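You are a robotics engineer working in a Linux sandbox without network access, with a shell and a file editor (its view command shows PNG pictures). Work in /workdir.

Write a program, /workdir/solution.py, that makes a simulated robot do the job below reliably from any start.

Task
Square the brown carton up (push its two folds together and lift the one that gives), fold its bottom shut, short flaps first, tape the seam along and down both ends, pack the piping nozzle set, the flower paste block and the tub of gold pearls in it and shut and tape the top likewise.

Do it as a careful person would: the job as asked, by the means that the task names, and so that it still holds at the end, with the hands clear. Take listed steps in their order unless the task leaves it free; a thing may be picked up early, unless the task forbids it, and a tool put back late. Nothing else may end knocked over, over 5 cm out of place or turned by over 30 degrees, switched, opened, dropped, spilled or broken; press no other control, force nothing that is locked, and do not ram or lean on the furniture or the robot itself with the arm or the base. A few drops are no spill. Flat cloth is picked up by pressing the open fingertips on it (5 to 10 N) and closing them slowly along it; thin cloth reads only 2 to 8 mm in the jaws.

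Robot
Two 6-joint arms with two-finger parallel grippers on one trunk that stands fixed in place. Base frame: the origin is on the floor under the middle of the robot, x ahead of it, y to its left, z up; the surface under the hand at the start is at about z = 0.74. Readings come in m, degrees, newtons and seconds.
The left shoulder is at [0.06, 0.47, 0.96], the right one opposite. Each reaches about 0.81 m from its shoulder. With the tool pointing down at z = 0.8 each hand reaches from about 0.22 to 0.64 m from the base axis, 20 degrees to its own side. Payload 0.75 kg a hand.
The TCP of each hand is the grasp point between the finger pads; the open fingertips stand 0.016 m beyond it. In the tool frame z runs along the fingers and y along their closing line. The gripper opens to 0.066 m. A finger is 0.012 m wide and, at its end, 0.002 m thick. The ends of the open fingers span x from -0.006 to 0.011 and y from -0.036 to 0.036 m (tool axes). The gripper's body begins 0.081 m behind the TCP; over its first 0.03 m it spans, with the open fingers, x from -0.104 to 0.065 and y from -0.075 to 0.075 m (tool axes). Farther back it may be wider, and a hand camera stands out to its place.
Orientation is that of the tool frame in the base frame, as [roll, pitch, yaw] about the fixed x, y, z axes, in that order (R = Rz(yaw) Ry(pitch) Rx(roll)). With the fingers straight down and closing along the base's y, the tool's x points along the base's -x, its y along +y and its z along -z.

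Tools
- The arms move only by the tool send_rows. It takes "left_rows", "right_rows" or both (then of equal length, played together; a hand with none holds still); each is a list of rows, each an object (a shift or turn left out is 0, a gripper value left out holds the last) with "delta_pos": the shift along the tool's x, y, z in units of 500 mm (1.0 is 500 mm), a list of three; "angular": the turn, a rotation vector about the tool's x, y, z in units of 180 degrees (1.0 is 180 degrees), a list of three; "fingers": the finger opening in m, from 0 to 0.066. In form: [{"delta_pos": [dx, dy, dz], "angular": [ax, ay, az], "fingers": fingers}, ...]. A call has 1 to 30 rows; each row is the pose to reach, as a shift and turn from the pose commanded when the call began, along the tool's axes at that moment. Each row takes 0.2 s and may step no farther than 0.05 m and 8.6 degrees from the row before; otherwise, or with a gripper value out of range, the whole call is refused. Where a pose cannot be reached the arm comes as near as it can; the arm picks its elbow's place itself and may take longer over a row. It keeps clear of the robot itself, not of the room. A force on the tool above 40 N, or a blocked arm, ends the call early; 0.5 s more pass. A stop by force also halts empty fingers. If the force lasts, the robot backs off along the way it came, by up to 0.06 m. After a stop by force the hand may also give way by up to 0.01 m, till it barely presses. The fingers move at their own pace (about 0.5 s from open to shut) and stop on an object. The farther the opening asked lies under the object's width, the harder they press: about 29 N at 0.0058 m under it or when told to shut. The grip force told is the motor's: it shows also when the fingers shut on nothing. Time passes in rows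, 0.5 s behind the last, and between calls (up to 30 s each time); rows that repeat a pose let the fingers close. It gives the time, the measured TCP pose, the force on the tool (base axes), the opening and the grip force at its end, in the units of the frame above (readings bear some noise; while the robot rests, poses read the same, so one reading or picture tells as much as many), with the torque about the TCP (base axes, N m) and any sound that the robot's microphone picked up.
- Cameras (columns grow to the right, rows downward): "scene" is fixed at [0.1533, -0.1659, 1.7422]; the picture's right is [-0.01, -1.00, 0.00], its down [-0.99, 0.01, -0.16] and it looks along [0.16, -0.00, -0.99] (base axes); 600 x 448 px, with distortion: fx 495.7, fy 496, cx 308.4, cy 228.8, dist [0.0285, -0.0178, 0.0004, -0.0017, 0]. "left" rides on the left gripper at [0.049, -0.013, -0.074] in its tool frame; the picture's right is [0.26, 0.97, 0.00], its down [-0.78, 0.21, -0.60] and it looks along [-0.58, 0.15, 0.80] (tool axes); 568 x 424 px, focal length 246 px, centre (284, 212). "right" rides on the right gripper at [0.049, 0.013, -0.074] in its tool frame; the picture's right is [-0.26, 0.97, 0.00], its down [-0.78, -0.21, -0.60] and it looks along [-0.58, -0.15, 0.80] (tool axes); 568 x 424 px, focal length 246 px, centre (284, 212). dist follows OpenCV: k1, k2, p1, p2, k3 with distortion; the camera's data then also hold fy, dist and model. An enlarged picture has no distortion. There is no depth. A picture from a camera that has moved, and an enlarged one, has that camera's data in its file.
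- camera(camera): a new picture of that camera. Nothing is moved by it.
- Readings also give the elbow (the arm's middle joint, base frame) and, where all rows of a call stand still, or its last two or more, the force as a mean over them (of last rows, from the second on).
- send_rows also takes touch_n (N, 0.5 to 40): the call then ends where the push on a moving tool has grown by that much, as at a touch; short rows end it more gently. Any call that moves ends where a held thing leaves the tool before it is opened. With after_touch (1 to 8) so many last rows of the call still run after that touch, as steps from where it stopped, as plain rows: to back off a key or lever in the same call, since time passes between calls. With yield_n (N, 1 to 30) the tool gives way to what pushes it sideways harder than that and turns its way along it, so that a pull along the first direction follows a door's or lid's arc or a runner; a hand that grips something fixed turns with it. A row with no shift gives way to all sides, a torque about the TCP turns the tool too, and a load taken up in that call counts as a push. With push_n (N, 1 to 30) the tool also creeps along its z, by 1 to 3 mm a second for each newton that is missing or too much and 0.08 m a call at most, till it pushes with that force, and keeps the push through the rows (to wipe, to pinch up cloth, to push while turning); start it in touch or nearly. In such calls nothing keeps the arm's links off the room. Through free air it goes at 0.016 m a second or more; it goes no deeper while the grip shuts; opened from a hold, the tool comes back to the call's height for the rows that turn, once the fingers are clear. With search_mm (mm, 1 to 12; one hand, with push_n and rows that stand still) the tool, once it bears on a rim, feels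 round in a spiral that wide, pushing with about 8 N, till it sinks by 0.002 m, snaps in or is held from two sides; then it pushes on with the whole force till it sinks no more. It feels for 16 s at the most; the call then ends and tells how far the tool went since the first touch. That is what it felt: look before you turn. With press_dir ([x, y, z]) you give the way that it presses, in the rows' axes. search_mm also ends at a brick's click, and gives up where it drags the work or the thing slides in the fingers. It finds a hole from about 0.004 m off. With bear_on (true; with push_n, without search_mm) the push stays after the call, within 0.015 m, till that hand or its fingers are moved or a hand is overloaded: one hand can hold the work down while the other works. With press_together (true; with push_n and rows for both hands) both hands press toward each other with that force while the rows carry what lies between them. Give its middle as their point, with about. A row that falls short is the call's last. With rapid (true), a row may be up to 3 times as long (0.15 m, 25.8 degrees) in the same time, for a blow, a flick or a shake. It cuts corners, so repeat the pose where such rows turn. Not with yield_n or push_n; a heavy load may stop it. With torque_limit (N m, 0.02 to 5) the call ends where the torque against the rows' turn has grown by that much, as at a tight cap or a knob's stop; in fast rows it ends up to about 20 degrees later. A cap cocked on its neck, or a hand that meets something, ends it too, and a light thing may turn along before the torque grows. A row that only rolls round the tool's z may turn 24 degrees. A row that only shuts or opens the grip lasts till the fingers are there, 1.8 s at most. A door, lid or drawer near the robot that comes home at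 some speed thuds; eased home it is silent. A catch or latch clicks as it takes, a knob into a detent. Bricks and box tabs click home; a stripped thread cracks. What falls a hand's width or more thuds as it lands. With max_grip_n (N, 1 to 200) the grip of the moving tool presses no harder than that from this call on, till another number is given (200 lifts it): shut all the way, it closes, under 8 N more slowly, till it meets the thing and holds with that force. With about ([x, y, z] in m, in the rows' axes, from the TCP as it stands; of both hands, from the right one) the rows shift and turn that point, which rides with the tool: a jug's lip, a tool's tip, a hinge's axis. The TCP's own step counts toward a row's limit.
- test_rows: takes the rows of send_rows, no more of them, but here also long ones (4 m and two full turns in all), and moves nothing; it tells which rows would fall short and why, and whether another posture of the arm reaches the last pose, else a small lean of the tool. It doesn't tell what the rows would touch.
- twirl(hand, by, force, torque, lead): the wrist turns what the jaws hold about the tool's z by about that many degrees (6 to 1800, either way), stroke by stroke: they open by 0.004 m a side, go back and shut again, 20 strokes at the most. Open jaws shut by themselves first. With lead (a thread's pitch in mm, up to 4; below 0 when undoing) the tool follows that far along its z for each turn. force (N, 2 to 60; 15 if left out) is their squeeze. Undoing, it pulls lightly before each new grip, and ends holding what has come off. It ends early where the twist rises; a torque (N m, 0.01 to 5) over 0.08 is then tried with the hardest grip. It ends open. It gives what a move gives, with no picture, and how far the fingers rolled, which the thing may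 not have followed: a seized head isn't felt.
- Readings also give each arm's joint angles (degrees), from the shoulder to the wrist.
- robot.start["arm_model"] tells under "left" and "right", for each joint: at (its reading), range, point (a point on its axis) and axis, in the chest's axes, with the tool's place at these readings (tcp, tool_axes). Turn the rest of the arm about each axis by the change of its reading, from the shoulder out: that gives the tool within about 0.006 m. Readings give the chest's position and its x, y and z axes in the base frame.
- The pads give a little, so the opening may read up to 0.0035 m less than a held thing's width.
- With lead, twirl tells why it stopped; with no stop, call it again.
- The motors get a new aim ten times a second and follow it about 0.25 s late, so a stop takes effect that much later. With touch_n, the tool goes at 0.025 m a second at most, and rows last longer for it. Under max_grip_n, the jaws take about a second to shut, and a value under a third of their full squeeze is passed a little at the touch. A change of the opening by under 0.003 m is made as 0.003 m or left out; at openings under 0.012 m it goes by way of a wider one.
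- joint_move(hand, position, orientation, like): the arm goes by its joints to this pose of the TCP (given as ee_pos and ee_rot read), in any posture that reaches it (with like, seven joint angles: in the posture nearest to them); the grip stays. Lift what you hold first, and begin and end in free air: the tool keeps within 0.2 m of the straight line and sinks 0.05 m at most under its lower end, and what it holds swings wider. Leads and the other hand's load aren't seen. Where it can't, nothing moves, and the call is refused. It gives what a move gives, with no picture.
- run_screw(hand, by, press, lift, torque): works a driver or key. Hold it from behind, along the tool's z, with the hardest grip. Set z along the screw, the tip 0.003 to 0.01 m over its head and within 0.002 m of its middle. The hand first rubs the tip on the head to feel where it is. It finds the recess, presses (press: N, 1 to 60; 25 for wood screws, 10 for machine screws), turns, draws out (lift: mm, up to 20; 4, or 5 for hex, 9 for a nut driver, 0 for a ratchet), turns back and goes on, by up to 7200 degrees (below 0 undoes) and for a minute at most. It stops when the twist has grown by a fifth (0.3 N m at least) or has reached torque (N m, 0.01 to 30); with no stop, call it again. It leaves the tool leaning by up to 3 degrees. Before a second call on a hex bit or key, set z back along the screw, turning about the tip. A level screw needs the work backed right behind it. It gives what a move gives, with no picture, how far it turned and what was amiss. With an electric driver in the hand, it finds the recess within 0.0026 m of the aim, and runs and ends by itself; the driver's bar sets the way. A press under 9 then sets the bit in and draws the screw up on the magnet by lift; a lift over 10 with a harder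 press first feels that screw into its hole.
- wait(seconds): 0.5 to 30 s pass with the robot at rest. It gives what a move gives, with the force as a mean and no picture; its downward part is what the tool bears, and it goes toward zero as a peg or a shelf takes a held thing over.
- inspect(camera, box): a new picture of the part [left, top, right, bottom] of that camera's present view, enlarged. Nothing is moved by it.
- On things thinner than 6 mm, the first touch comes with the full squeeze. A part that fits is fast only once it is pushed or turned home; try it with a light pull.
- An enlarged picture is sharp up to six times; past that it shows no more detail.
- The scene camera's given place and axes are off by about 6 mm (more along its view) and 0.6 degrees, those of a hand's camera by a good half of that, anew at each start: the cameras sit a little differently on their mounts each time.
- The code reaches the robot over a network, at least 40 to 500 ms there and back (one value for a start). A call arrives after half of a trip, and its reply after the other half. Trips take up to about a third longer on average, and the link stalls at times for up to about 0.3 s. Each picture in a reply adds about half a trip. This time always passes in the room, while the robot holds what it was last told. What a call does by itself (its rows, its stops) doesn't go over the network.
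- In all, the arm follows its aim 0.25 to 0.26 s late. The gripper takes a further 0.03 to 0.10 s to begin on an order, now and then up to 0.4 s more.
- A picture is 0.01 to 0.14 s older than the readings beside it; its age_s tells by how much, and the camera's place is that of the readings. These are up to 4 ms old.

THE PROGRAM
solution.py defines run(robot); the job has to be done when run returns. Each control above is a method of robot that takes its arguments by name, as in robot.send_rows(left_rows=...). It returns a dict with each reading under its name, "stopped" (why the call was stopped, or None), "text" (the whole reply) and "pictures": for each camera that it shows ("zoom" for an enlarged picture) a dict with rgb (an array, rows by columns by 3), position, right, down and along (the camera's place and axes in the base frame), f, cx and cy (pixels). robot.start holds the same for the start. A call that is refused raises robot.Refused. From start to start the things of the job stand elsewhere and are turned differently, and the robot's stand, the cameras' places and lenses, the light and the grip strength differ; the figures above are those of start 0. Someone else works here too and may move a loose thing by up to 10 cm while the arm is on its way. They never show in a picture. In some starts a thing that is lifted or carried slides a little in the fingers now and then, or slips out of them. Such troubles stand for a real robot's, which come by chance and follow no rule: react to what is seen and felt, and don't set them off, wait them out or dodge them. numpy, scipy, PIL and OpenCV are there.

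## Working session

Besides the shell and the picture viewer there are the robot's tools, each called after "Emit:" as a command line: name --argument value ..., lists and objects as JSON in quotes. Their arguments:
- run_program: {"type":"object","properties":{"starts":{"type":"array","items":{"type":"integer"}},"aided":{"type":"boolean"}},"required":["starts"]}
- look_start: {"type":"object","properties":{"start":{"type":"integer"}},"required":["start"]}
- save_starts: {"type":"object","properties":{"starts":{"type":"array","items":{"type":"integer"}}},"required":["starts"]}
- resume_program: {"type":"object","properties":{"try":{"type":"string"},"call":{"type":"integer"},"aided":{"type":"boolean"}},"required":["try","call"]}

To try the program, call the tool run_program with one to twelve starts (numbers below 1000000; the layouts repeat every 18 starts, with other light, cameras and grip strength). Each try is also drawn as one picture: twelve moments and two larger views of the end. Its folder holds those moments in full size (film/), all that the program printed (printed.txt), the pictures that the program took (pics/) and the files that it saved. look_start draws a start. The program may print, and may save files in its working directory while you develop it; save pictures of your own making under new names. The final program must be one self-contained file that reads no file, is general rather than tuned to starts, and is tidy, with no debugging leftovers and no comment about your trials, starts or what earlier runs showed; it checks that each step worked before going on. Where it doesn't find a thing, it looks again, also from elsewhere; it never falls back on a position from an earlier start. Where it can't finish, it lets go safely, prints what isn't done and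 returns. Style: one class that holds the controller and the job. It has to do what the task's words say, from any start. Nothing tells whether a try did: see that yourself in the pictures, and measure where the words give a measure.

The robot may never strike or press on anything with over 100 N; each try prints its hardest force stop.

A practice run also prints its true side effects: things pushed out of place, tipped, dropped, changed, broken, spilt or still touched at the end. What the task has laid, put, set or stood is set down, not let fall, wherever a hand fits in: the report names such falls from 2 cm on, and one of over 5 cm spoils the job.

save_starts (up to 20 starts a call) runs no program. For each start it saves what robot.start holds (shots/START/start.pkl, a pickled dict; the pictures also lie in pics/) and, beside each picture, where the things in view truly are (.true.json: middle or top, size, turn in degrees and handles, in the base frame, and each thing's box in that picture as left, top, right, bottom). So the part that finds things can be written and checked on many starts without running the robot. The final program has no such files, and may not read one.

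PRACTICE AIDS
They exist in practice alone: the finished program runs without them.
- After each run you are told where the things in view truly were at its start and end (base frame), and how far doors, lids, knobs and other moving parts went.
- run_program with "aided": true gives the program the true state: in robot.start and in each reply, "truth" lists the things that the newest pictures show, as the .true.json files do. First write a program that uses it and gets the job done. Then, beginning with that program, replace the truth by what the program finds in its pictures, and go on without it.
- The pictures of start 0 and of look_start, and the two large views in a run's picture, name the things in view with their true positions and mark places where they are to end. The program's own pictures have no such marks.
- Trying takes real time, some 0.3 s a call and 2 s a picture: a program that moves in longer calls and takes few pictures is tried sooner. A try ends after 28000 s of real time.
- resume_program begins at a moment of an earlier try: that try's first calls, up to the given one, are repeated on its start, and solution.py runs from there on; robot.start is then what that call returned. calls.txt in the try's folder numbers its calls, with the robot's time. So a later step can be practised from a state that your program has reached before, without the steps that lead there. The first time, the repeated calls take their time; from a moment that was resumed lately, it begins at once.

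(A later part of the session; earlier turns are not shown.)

```bash
cd /workdir && ls && wc -l src/*
```

```text
exp
out
pics
runs
shots
solution.py
src
start0
tools
x
  192 src/a_geom.py
  104 src/b_things.py
  219 src/b_vision.py
   45 src/b_w_calib.py
  171 src/b_x_match.py
  231 src/c_ctrl.py
  100 src/d_survey.py
   96 src/e_items.py
  133 src/f_square.py
  118 src/g_flaps.py
  180 src/h_tape.py
   67 src/i_turn.py
   53 src/j_job.py
 1709 total
```

```bash
cd /workdir && cat src/a_geom.py src/b_things.py src/c_ctrl.py
```

```text
"""Square up a flat carton, tape its bottom, pack three things into it and tape its top."""
from collections import namedtuple
from itertools import product

import cv2
import numpy as np
from scipy.optimize import least_squares
from scipy.spatial.transform import Rotation

X, Y, Z = np.eye(3)
ZERO = np.zeros(3)
HANDS = ("left", "right")
SIDE = {"left": 1, "right": -1}
TABLE = 0.74


# ---------------------------------------------------------------- geometry

def vec(*values):
    return np.array(values, float)


def unit(a):
    return np.asarray(a, float) / np.linalg.norm(a)


def level(a):
    """The horizontal part of a vector."""
    return a * vec(1, 1, 0)


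def sind(degrees):
    return np.sin(np.radians(degrees))


def cosd(degrees):
    return np.cos(np.radians(degrees))


def tand(degrees):
    return np.tan(np.radians(degrees))


def heading(degrees):
    return vec(cosd(degrees), sind(degrees), 0)


def bearing(a):
    return np.degrees(np.arctan2(a[1], a[0]))


def wrap(degrees, period=360):
    return (degrees + period / 2) % period - period / 2


def spin(axis, degrees):
    return Rotation.from_rotvec(np.radians(degrees) * unit(axis)).as_matrix()


def turn_between(a, b):
    """Rotation vector, in the axes of a, that turns orientation a into b."""
    return Rotation.from_matrix(a.T @ b).as_rotvec()


def axes(z, x):
    """The orientation with this z axis and its x axis as near to x as can be."""
    z = unit(z)
    x = unit(x - z * (x @ z))
    return np.column_stack([x, np.cross(z, x), z])


# ---------------------------------------------------------------- the arms

UPPER_ARM, ELBOW_OFFSET, FOREARM, HAND = 0.30594, np.radians(11.31), 0.3, 0.1997
STIFFNESS = vec(70, 265, 227, 40, 37, 8)                # N m / rad
FRICTION = np.radians([0.1, 0.65, 0.4, 0.25, 0.2, 0.2])  # how far a joint trails its command
SAG = np.radians([0, 0.8, 0.25, 0, 0, 0])               # how far it hangs beyond it
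TIP = vec(0.0025, 0, 0.016)                             # the fingertips, in tool axes
OPEN = 0.066

# A wanted state of a hand: TCP, orientation, opening, the force it exerts and where (tool axes).
Goal = namedtuple("Goal", "p R fingers force at", defaults=(None, ZERO, TIP))


def tip_goal(point, R, fingers=None, force=ZERO, at=TIP):
    """The goal that puts a point of the hand, the middle of the fingertips unless told, at this place."""
    return Goal(point - R @ at, R, fingers, force, at)


def leaning(towards, degrees, x):
    """Fingers down, the wrist leaning this way; the tool's x axis (the camera's side) as near to x as can be."""
    return axes(-Z * cosd(degrees) - unit(towards) * sind(degrees), x)


def shifted(goal, by):
    return goal._replace(p=goal.p + by)


def about_y(a):
    return np.array([[np.cos(a), 0, np.sin(a)], [0, 1, 0], [-np.sin(a), 0, np.cos(a)]])


def about_z(a):
    return np.array([[np.cos(a), -np.sin(a), 0], [np.sin(a), np.cos(a), 0], [0, 0, 1]])


def shoulder(hand):
    return vec(0.06, 0.47 * SIDE[hand], 0.96)


def forward(hand, q):
    """TCP, orientation, and a point on and the axis of each joint."""
    m, base = -SIDE[hand], shoulder(hand)
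    waist = about_z(m * q[0])
    elbow = base + waist @ about_y(q[1] + ELBOW_OFFSET)[:, 2] * UPPER_ARM
    fore = waist @ about_y(q[1] + q[2])
    wrist = elbow + fore[:, 2] * FOREARM
    rolled = fore @ about_z(m * q[3])
    bent = rolled @ about_y(q[4])
    R = bent @ about_z(m * q[5])
    points = np.array([base, base, elbow, wrist, wrist, wrist])
    joint_axes = np.array([m * Z, waist[:, 1], waist[:, 1], m * fore[:, 2], rolled[:, 1], m * bent[:, 2]])
    return wrist + R[:, 2] * HAND, R, points, joint_axes


def jacobian(hand, q):
    p, _, points, joint_axes = forward(hand, q)
    return np.vstack([np.cross(joint_axes, p - points).T, joint_axes.T])


def stretch(hand, p, R):
    """Distance from shoulder to wrist at this pose."""
    return np.linalg.norm(p - R[:, 2] * HAND - shoulder(hand))


def inverse(hand, p, R, near=None):
    """Joint angles for a pose: those nearest to `near`, else those with the wrist bent down."""
    m, w = -SIDE[hand], p - R[:, 2] * HAND - shoulder(hand)
    d = min(np.linalg.norm(w), UPPER_ARM + FOREARM - 0.002)
    waist, slope = m * np.arctan2(w[1], w[0]), np.arctan2(np.hypot(w[0], w[1]), w[2])
    upper = slope - np.arccos((UPPER_ARM ** 2 + d * d - FOREARM ** 2) / (2 * UPPER_ARM * d)) - ELBOW_OFFSET
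    fore = slope + np.arccos((FOREARM ** 2 + d * d - UPPER_ARM ** 2) / (2 * FOREARM * d))
    M = (about_z(m * waist) @ about_y(fore)).T @ R
    both = [vec(waist, upper, fore - upper, m * np.arctan2(s * M[1, 2], s * M[0, 2]),
                s * np.arccos(np.clip(M[2, 2], -1, 1)), m * np.arctan2(s * M[2, 1], -s * M[2, 0])) for s in (1, -1)]
    if near is None:
        return both[0]
    for q in both:
        q[[3, 5]] += 2 * np.pi * np.round((near - q)[[3, 5]] / (2 * np.pi))
    return min(both, key=lambda q: np.abs(q - near).sum())



# Points on the gripper's rail, housing, camera and open fingers, in tool axes.
BODY = np.array([(x, y, -0.079) for x in (-0.025, 0.025) for y in np.linspace(-0.075, 0.075, 7)]
                + [(x, m * y, z) for m in (-1, 1) for x, y, z in (
                    (-0.065, 0.022, -0.09), (-0.104, 0.022, -0.09), (-0.121, 0.022, -0.12), (0.065, 0.026, -0.062),
                    (-0.03, 0.06, -0.045), (0.02, 0.06, -0.045), (0, 0.047, -0.02), (0, 0.036, 0.016))])
BASE_EDGE = vec(0.174, 0.86)                            # x and z of the upper front edge of the robot's base


def base_gap(goal):
    """How far the gripper is from the robot's base."""
    return np.linalg.norm(np.maximum((goal.p + BODY @ goal.R.T)[:, ::2] - BASE_EDGE, 0), axis=1).min()


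def workable(hand, goal, gap=0.015, reach=0.55):
    """Whether the arm gets to this pose in a good posture and clear of the base."""
    q = np.degrees(inverse(hand, goal.p, goal.R))
    return stretch(hand, goal.p, goal.R) < reach and base_gap(goal) > gap and 14 < q[4] < 120 and max(abs(q[[3, 5]])) < 163


def outward(hand, point):
    """The horizontal direction from the shoulder to a point."""
    return unit(level(point - shoulder(hand)))


def looking_at(hand, point, azimuth, tilt, roll, distance=0.27):
    """A pose from which the hand's camera sees the point; the angles are taken from the arm's own direction."""
    m = SIDE[hand]
    way = spin(Z, m * azimuth) @ outward(hand, point)
    R = leaning(-way, tilt, -way) @ spin(Z, m * roll)
    p = point - R @ (distance * vec(-0.58, 0.15 * m, 0.8) + vec(0.049, -0.013 * m, -0.074))
    p[2] = max(p[2], point[2] + 0.175)
    while stretch(hand, p, R) > 0.53:
        p = p - 0.01 * outward(hand, p - R[:, 2] * HAND)
    while base_gap(Goal(p, R)) < 0.045:
        p = p + 0.005 * (X + Z)
    return Goal(p, R)


REST = {"left": Goal(vec(0.27, 0.50, 1.08), axes(-Z, -X)), "right": Goal(vec(0.22, -0.62, 1.12), axes(-Z, vec(-1, 0.8, 0)))}

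# ---------------------------------------------------------------- the things

HALF_LENGTH, HALF_WIDTH, CARD = 0.105, 0.075, 0.0035    # the carton, inside
SHORT_HINGE, LONG_HINGE, FLAP = 0.047, 0.051, 0.075     # hinges above its middle, length of the flaps
SLOT = 0.002                                            # a flap is shorter than its wall at each side
ON_FLAPS, ON_BOTTOM = TABLE + 0.126, TABLE + 0.0545     # height of its middle


FRONT, LEFT, BACK, RIGHT = range(4)                     # walls and flaps, by where they stand

# How a hand pinches a flap: how far from its middle, and leaning how much along it towards its camera's side.
Pinch = namedtuple("Pinch", "hand flap along lean")
HOLD_FRONT, HOLD_BACK = Pinch("right", FRONT, -0.045, -25), Pinch("left", BACK, 0.045, 25)
BEND_FRONT, BEND_BACK = Pinch("right", FRONT, -0.04, 8), Pinch("left", BACK, 0.045, 8)
BEND_LEFT = Pinch("right", LEFT, 0.0, -15)


class Carton(namedtuple("Carton", "centre u flaps shear", defaults=((0, 0, 0, 0), 90.0))):
    """A standing carton: u runs along its seam to the left, v across it to the back; its upper flaps' angles."""

    @property
    def v(self):
        return np.cross(self.u, Z)

    def at(self, along, across, up):
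        return self.centre + along * self.u + across * self.v + up * Z

    def hinge(self, flap):
        """The middle of an upper flap's hinge, and the outward normal of its wall."""
        slant = sind(self.shear) * self.v - cosd(self.shear) * self.u
        side = 1 if flap in (LEFT, BACK) else -1
        if flap in (FRONT, BACK):
            return self.centre + side * HALF_WIDTH * slant + LONG_HINGE * Z, side * self.v
        return self.centre + side * HALF_LENGTH * self.u + SHORT_HINGE * Z, side * np.cross(Z, slant)

    def on_flap(self, flap, angle, radius, along=0.0, off=CARD / 2):
        """A point on an upper flap at this angle: so far from its hinge, along it and off its inner face."""
        hinge, out = self.hinge(flap)
        sideways = self.u if flap in (FRONT, BACK) else np.cross(out, Z) * np.sign(out @ self.u)
        return hinge + along * sideways + radius * (Z * cosd(angle) - out * sind(angle)) + off * (out * cosd(angle) + Z * sind(angle))

    def folded(self, flap, angle):
        return self._replace(flaps=tuple(angle if k == flap else a for k, a in enumerate(self.flaps)))

    def moved(self, x):
        return self._replace(centre=vec(x[0], x[1], self.centre[2]), u=heading(x[2]))

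    def blocks(self):
        lower = (0 if self.centre[2] > ON_BOTTOM + 0.03 else 90,) * 4
        return [b @ np.array([self.u, self.v, Z]) + self.centre for b in carton_blocks(self.shear, lower, self.flaps)]


def carton_blocks(shear=90.0, bottom=(0, 0, 0, 0), top=(0, 0, 0, 0)):
    """Walls and flaps (front, left, back, right; flaps in degrees from open) in the carton's own axes:
    x along the front wall to the left, y from it to the back wall, z from bottom to top."""
    slant = vec(-cosd(shear), sind(shear), 0)
    corner, blocks = -HALF_LENGTH * X - HALF_WIDTH * slant, []
    for i, (way, length, hinge) in enumerate([(X, 2 * HALF_LENGTH, LONG_HINGE), (slant, 2 * HALF_WIDTH, SHORT_HINGE),
                                              (-X, 2 * HALF_LENGTH, LONG_HINGE), (-slant, 2 * HALF_WIDTH, SHORT_HINGE)]):
        out = np.cross(way, Z)
        blocks.append(block(corner - hinge * Z, length * way, 2 * hinge * Z, CARD * out))
        for end, angle in ((-Z, bottom[i]), (Z, top[i])):
            blocks.append(block(corner + hinge * end + SLOT * way, (length - 2 * SLOT) * way,
                                FLAP * (end * cosd(angle) - out * sind(angle)), CARD * (out * cosd(angle) + end * sind(angle))))
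        corner = corner + length * way
    return blocks


def lying_shape(x):
    """The carton on its front wall; x: that wall's middle (x, y), the bearing of its length, the shear."""
    u = heading(x[2])
    R = np.column_stack([u, Z, np.cross(u, Z)])
    middle = vec(x[0], x[1], TABLE + CARD) + R @ vec(-cosd(x[3]), sind(x[3]), 0) * HALF_WIDTH
    return [b @ R.T + middle for b in carton_blocks(x[3])]


def flat_shape(x):
    return lying_shape(np.r_[x[:3], 2.0])



NOZZLES, PASTE, TUB, GUN, LEAFLET = "piping nozzle set", "flower paste block", "tub of gold pearls", "tape gun", "leaflet"
LEAFLET_LEAN = 30
ITEMS = {NOZZLES: (0.09, 0.052, 0.04, 1.0), PASTE: (0.085, 0.05, 0.034, 2.0), TUB: (0.048, 0.048, 0.064, 0.8)}  # size, weight

# The tape gun, in its own axes from the middle of its roll: x towards the nose, z out of its upper side as it lies.
GUN_WEIGHT, GUN_LEVEL, GUN_MASS = 5.5, TABLE + 0.029, vec(-0.0065, -0.0105, 0)
ROLLER, GUN_GRIP, HANDLE_TOP = vec(0.1055, -0.0625, 0), vec(-0.0815, -0.0275, -0.003), vec(-0.1255, -0.0275, 0.016)
GUN_BODY = np.array([c + r * heading(a) + z * Z for c, r in ((ZERO, 0.054), (ROLLER, 0.012), (vec(-0.178, -0.0275, 0), 0.011))
                     for a in range(0, 360, 30) for z in (-0.028, 0.028)])


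def gun_grasp(gun, slant):
    """The hand on the handle of the gun as it lies at (x, y, bearing): upright, to drag it, or with the
    camera towards its nose and the fingers slanting that way, which keeps it from sagging when lifted."""
    R = spin(Z, gun[2])
    return Goal(vec(*gun[:2], GUN_LEVEL) + R @ GUN_GRIP, R @ (axes(-Z, -X) if slant is None else axes(vec(sind(slant), 0, -cosd(slant)), X)))


def leaflet_gap(leaflet, points):
    """How far points stay from the leaflet, whose foot has its middle at (x, y, bearing)."""
    x, y, z = ((points - vec(*leaflet[:2], TABLE)) @ spin(Z, leaflet[2])).T
    return np.max([z * sind(LEAFLET_LEAN) - y * cosd(LEAFLET_LEAN), np.abs(x) - 0.21, z - 0.265], 0).min()

class Setback(Exception):
    """A step did not come out as it should."""


class CartonJob:
    def __init__(self, robot):
        self.robot = robot
        self.now = robot.start
        self.errors = {"scene": np.zeros(6), "left": np.zeros(12), "right": np.zeros(12)}
        self.scene = view_of(robot.start["pictures"]["scene"]) if "scene" in robot.start.get("pictures", {}) else None
        self.sent = {h: self.read_pose(h) for h in HANDS}   # the pose last commanded
        self.want = {h: Goal(*self.pose(h)) for h in HANDS}  # the state last aimed at
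        self.model = {h: self.joints(h) for h in HANDS}     # its joint angles
        self.drag = {h: np.zeros(6) for h in HANDS}         # which way each joint last moved
        self.trim = {h: np.zeros(6) for h in HANDS}
        self.load = {h: (0.0, ZERO) for h in HANDS}         # weight carried and its centre (tool axes)
        self.heard = ""
        self.way_down = None                                # stations by which what is carried can be set down again
        self.places = {}                                    # where the things lie: x, y, bearing
        self.home = None                                    # where the tape gun belongs
        self.tube = None                                    # the carton while it lies: x, y, bearing, shear
        self.box = None                                     # the carton, once it stands
        self.slack = set()                                  # hands whose push a stop has undone

    # ------------------------------------------------------------ controller

    def call(self, name, **arguments):
        reply = getattr(self.robot, name)(**arguments)
        if "left_ee_pos" in reply:
            self.now = reply
            self.heard += str(reply.get("heard") or "")
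        return reply

    def read_pose(self, hand):
        return vec(*self.now[hand + "_ee_pos"]), Rotation.from_euler("xyz", self.now[hand + "_ee_rot"], degrees=True).as_matrix()

    def read_joints(self, hand):
        return np.radians(np.delete(self.now[hand + "_joint angles"], 2))

    def joints(self, hand):
        return self.read_joints(hand) + self.errors[hand][:6]

    def pose(self, hand):
        return forward(hand, self.joints(hand))[:2]

    def tip(self, hand):
        """Where the point of the hand is that its goal refers to."""
        p, R = self.pose(hand)
        return p + R @ self.want[hand].at

    def opening(self, hand):
        return self.now[hand + "_opening"]

    def command(self, hand, goal, q, drag):
        """The pose to ask for so that the soft arm comes to rest at the goal and exerts its force."""
        weight, centre = self.load[hand]
        wrench = np.r_[goal.force + weight * Z, np.cross(goal.R @ goal.at, goal.force) + np.cross(goal.R @ centre, weight * Z)]
        give = jacobian(hand, q).T @ wrench / STIFFNESS
        return forward(hand, q + give + FRICTION * drag - SAG + self.trim[hand] - self.errors[hand][:6])[:2]

    def plan(self, paths, step, turn, by_joints):
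        """Cuts the hands' paths into rows of equal number: (leg, {hand: (goal, joints)})."""
        here = {h: (self.want[h], self.model[h]) for h in paths}
        rows = []
        for leg in range(max(map(len, paths.values()))):
            ends = {h: path[min(leg, len(path) - 1)] for h, path in paths.items()}
            ways, count = {}, 1
            for h, end in ends.items():
                start, q = here[h]
                ways[h] = (start, q, turn_between(start.R, end.R), inverse(h, end.p, end.R))
                count = max(count, np.linalg.norm(end.p - start.p) / step, np.degrees(np.linalg.norm(ways[h][2])) / turn,
                            np.linalg.norm(end.force - start.force) / 2.5,
                            np.degrees(np.abs(ways[h][3] - q).max()) / turn if by_joints else 0)
            count = int(np.ceil(count - 1e-6))
            for k in np.arange(1, count + 1) / count:
                for h, end in ends.items():
                    start, q0, rotation, q1 = ways[h]
                    if by_joints:
                        q = q0 + (q1 - q0) * k
                        p, R = forward(h, q)[:2]
                    else:
                        p, R = start.p + (end.p - start.p) * k, start.R @ Rotation.from_rotvec(rotation * k).as_matrix()
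                        q = inverse(h, p, R, here[h][1])
                    here[h] = (end._replace(p=p, R=R, force=start.force + (end.force - start.force) * k), q)
                rows.append((leg, dict(here)))
        return rows

    def play(self, rows, options):
        """Sends planned rows. Returns the leg on which the robot stopped and why, or None."""
        hands, last, queue = list(rows[0][1]), dict(self.sent), []
        for leg, row in rows:
            aims = {}
            for h, (goal, q) in row.items():
                self.drag[h] = np.clip(self.drag[h] + (q - self.model[h]) / 0.004, -1, 1)
                self.want[h], self.model[h] = goal, q
                aims[h] = self.command(h, goal, q, self.drag[h])
            turns = {h: turn_between(last[h][1], aims[h][1]) for h in hands}
            parts = int(max(max(np.linalg.norm(aims[h][0] - last[h][0]) / 0.0495,
                                np.degrees(np.linalg.norm(turns[h])) / 8.5) for h in hands)) + 1
            for k in np.arange(1, parts + 1) / parts:
                queue.append((leg, {h: (last[h][0] + (aims[h][0] - last[h][0]) * k,
                                        last[h][1] @ Rotation.from_rotvec(turns[h] * k).as_matrix(),
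                                        row[h][0].fingers) for h in hands}))
            last.update(aims)
        self.slack -= set(hands)
        for first in range(0, len(queue), 30):
            batch, arguments = queue[first:first + 30], dict(options)
            for h in hands:
                p0, R0 = self.sent[h]
                arguments[h + "_rows"] = [
                    {"delta_pos": (R0.T @ (p - p0) / 0.5).tolist(), "angular": (turn_between(R0, R) / np.pi).tolist(),
                     **({} if fingers is None else {"fingers": float(fingers)})} for p, R, fingers in (r[h] for _, r in batch)]
                self.sent[h] = batch[-1][1][h][:2]
            why = self.call("send_rows", **arguments)["stopped"]
            if why:
                leg = min(batch, key=lambda r: sum(np.linalg.norm(r[1][h][0] - self.read_pose(h)[0]) for h in hands))[0]
                self.take_stop(hands)
                return leg, why
        return None

    def take_stop(self, moving):
        """After a stop the robot holds both hands where they are."""
        for h in HANDS:
            self.sent[h] = self.read_pose(h)
            if h in moving:
                self.want[h], self.model[h] = Goal(*self.pose(h), at=self.want[h].at), self.joints(h)
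            else:
                self.slack.add(h)

    def move(self, left=None, right=None, step=0.03, turn=7.5, rest=0, by_joints=False, firm=False, **options):
        """Leads one or both hands through goals; if firm, also on after a jolt. Returns why it was stopped, or None."""
        paths = {h: [g] if isinstance(g, Goal) else list(g) for h, g in zip(HANDS, (left, right)) if g is not None}
        for _ in range(4):
            paths.update({h: [self.want[h]._replace(fingers=None)] for h in self.slack if h not in paths})
            rows = self.plan(paths, step, turn, by_joints)
            stop = self.play(rows + rows[-1:] * rest, options)
            if stop is None:
                return None
            leg, why = stop
            if not ("left the tool" in why and not any(self.load[h][0] for h in paths) or firm and "limit" in why):
                break
            paths = {h: path[min(leg, len(path) - 1):] for h, path in paths.items()}
        return why

    def go(self, left=None, right=None, **how):
        """A move that must not be stopped."""
        why = self.move(left, right, **how)
        if why:
            raise Setback(why.split(";")[0])

    def go_through(self, stations, **how):
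        """Leads the hands through stations, each a goal by hand."""
        self.go(**{h: [s[h] for s in stations] for h in stations[0]}, **how)

    def grip(self, hand, fingers, **options):
        self.move(**{hand: self.want[hand]._replace(fingers=fingers)}, rest=3, **options)
        return self.opening(hand)

    def expect(self, holds, otherwise):
        if not holds:
            raise Setback(otherwise)

    def check_grip(self, hand, least, most, what):
        self.expect(least < self.opening(hand) < most, f"{what} is not in the jaws")

    def settle(self, *hands, within=0.002):
        """Takes out what is left of the error of hands that stand in free air."""
        off = [h for h in hands if np.linalg.norm(self.pose(h)[0] - self.want[h].p) > within]
        for h in off:
            self.trim[h] = np.clip(self.trim[h] + self.model[h] - self.joints(h), -0.02, 0.02)
            self.model[h] = self.joints(h)
        if off:
            self.move(**{h: self.want[h] for h in off}, rest=1)

    def wake(self):
        """Takes both hands out of the view, and ties the commanded poses to known ones."""
        for h, (p, R, *_) in REST.items():
            q = inverse(h, p, R)
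            self.call("joint_move", hand=h, position=p.tolist(), like=np.insert(np.degrees(q), 2, 0).tolist(),
                      orientation=Rotation.from_matrix(R).as_euler("xyz", degrees=True).tolist())
            self.sent[h], self.want[h], self.model[h] = (p, R), REST[h], q

    def rest(self, *hands):
        self.go(**{h: REST[h] for h in hands}, by_joints=True)

    def back_off(self, *hands):
        """Sets down what is still carried, opens the hands and takes them up and away."""
        stations, self.way_down = self.way_down, None
        if stations and any(self.load[h][0] == 0 or self.opening(h) > 0.015 for h in stations[0]):
            if any(self.pose(h)[0][2] > stations[1][h].p[2] + 0.02 for h in stations[0]):
                self.move(**{h: shifted(self.want[h], max(0.0, goal.p[2] - self.want[h].p[2]) * Z) for h, goal in stations[0].items()})
                self.move(**stations[0], by_joints=True)
            self.move(**stations[1], step=0.02)
            self.move(**stations[2], step=0.008)
        for h in hands:
            self.load[h] = (0.0, ZERO)
        self.move(**{h: Goal(*self.pose(h), OPEN) for h in hands}, rest=3)
        self.move(**{h: shifted(self.want[h], -0.04 * self.want[h].R[:, 2]) for h in hands}, step=0.02)
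        self.move(**{h: shifted(self.want[h], max(0.0, 1.03 - self.want[h].p[2]) * Z) for h in hands}, step=0.025)
        self.move(**{h: REST[h] for h in hands}, by_joints=True)

    def attempt(self, step, *arguments, tries=3, hands=HANDS):
        """Does a step, and begins it anew if it goes wrong."""
        for left_over in reversed(range(tries)):
            try:
                return step(*arguments)
            except Setback as setback:
                print(f"{step.__name__}: {setback}")
                if not left_over:
                    raise
                self.back_off(*hands)

    def snap(self, camera):
        """A new picture, with the camera where the robot believes it to be."""
        return view_of(self.call("camera", camera=camera)["pictures"][camera])

    def snap_close(self, point, radius):
        """An enlarged picture of the scene round a point."""
        height, width = self.scene.rgb.shape[:2]
        half = np.minimum(self.scene.f[0] * radius / np.linalg.norm(point - self.scene.p) * vec(4 / 3, 1), vec(width, height) / 2 - 1)
        middle = np.clip(project(self.scene, point), half, vec(width, height) - 1 - half)
        box = np.round(np.r_[middle - half, middle + half]).astype(int).tolist()
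        return view_of(self.call("inspect", camera="scene", box=box)["pictures"]["zoom"])

    def look(self, camera="scene", point=None, radius=0.2):
        """A new picture, with the camera where it truly is."""
        view = self.snap(camera) if point is None else self.snap_close(point, radius)
        if camera != "scene":
            return true_view(view, camera, self.read_joints(camera), self.errors[camera])
        return blanked(true_view(view, camera, None, self.errors[camera]), [s for h in HANDS for s in arm_solids(h, self.joints(h))])
```

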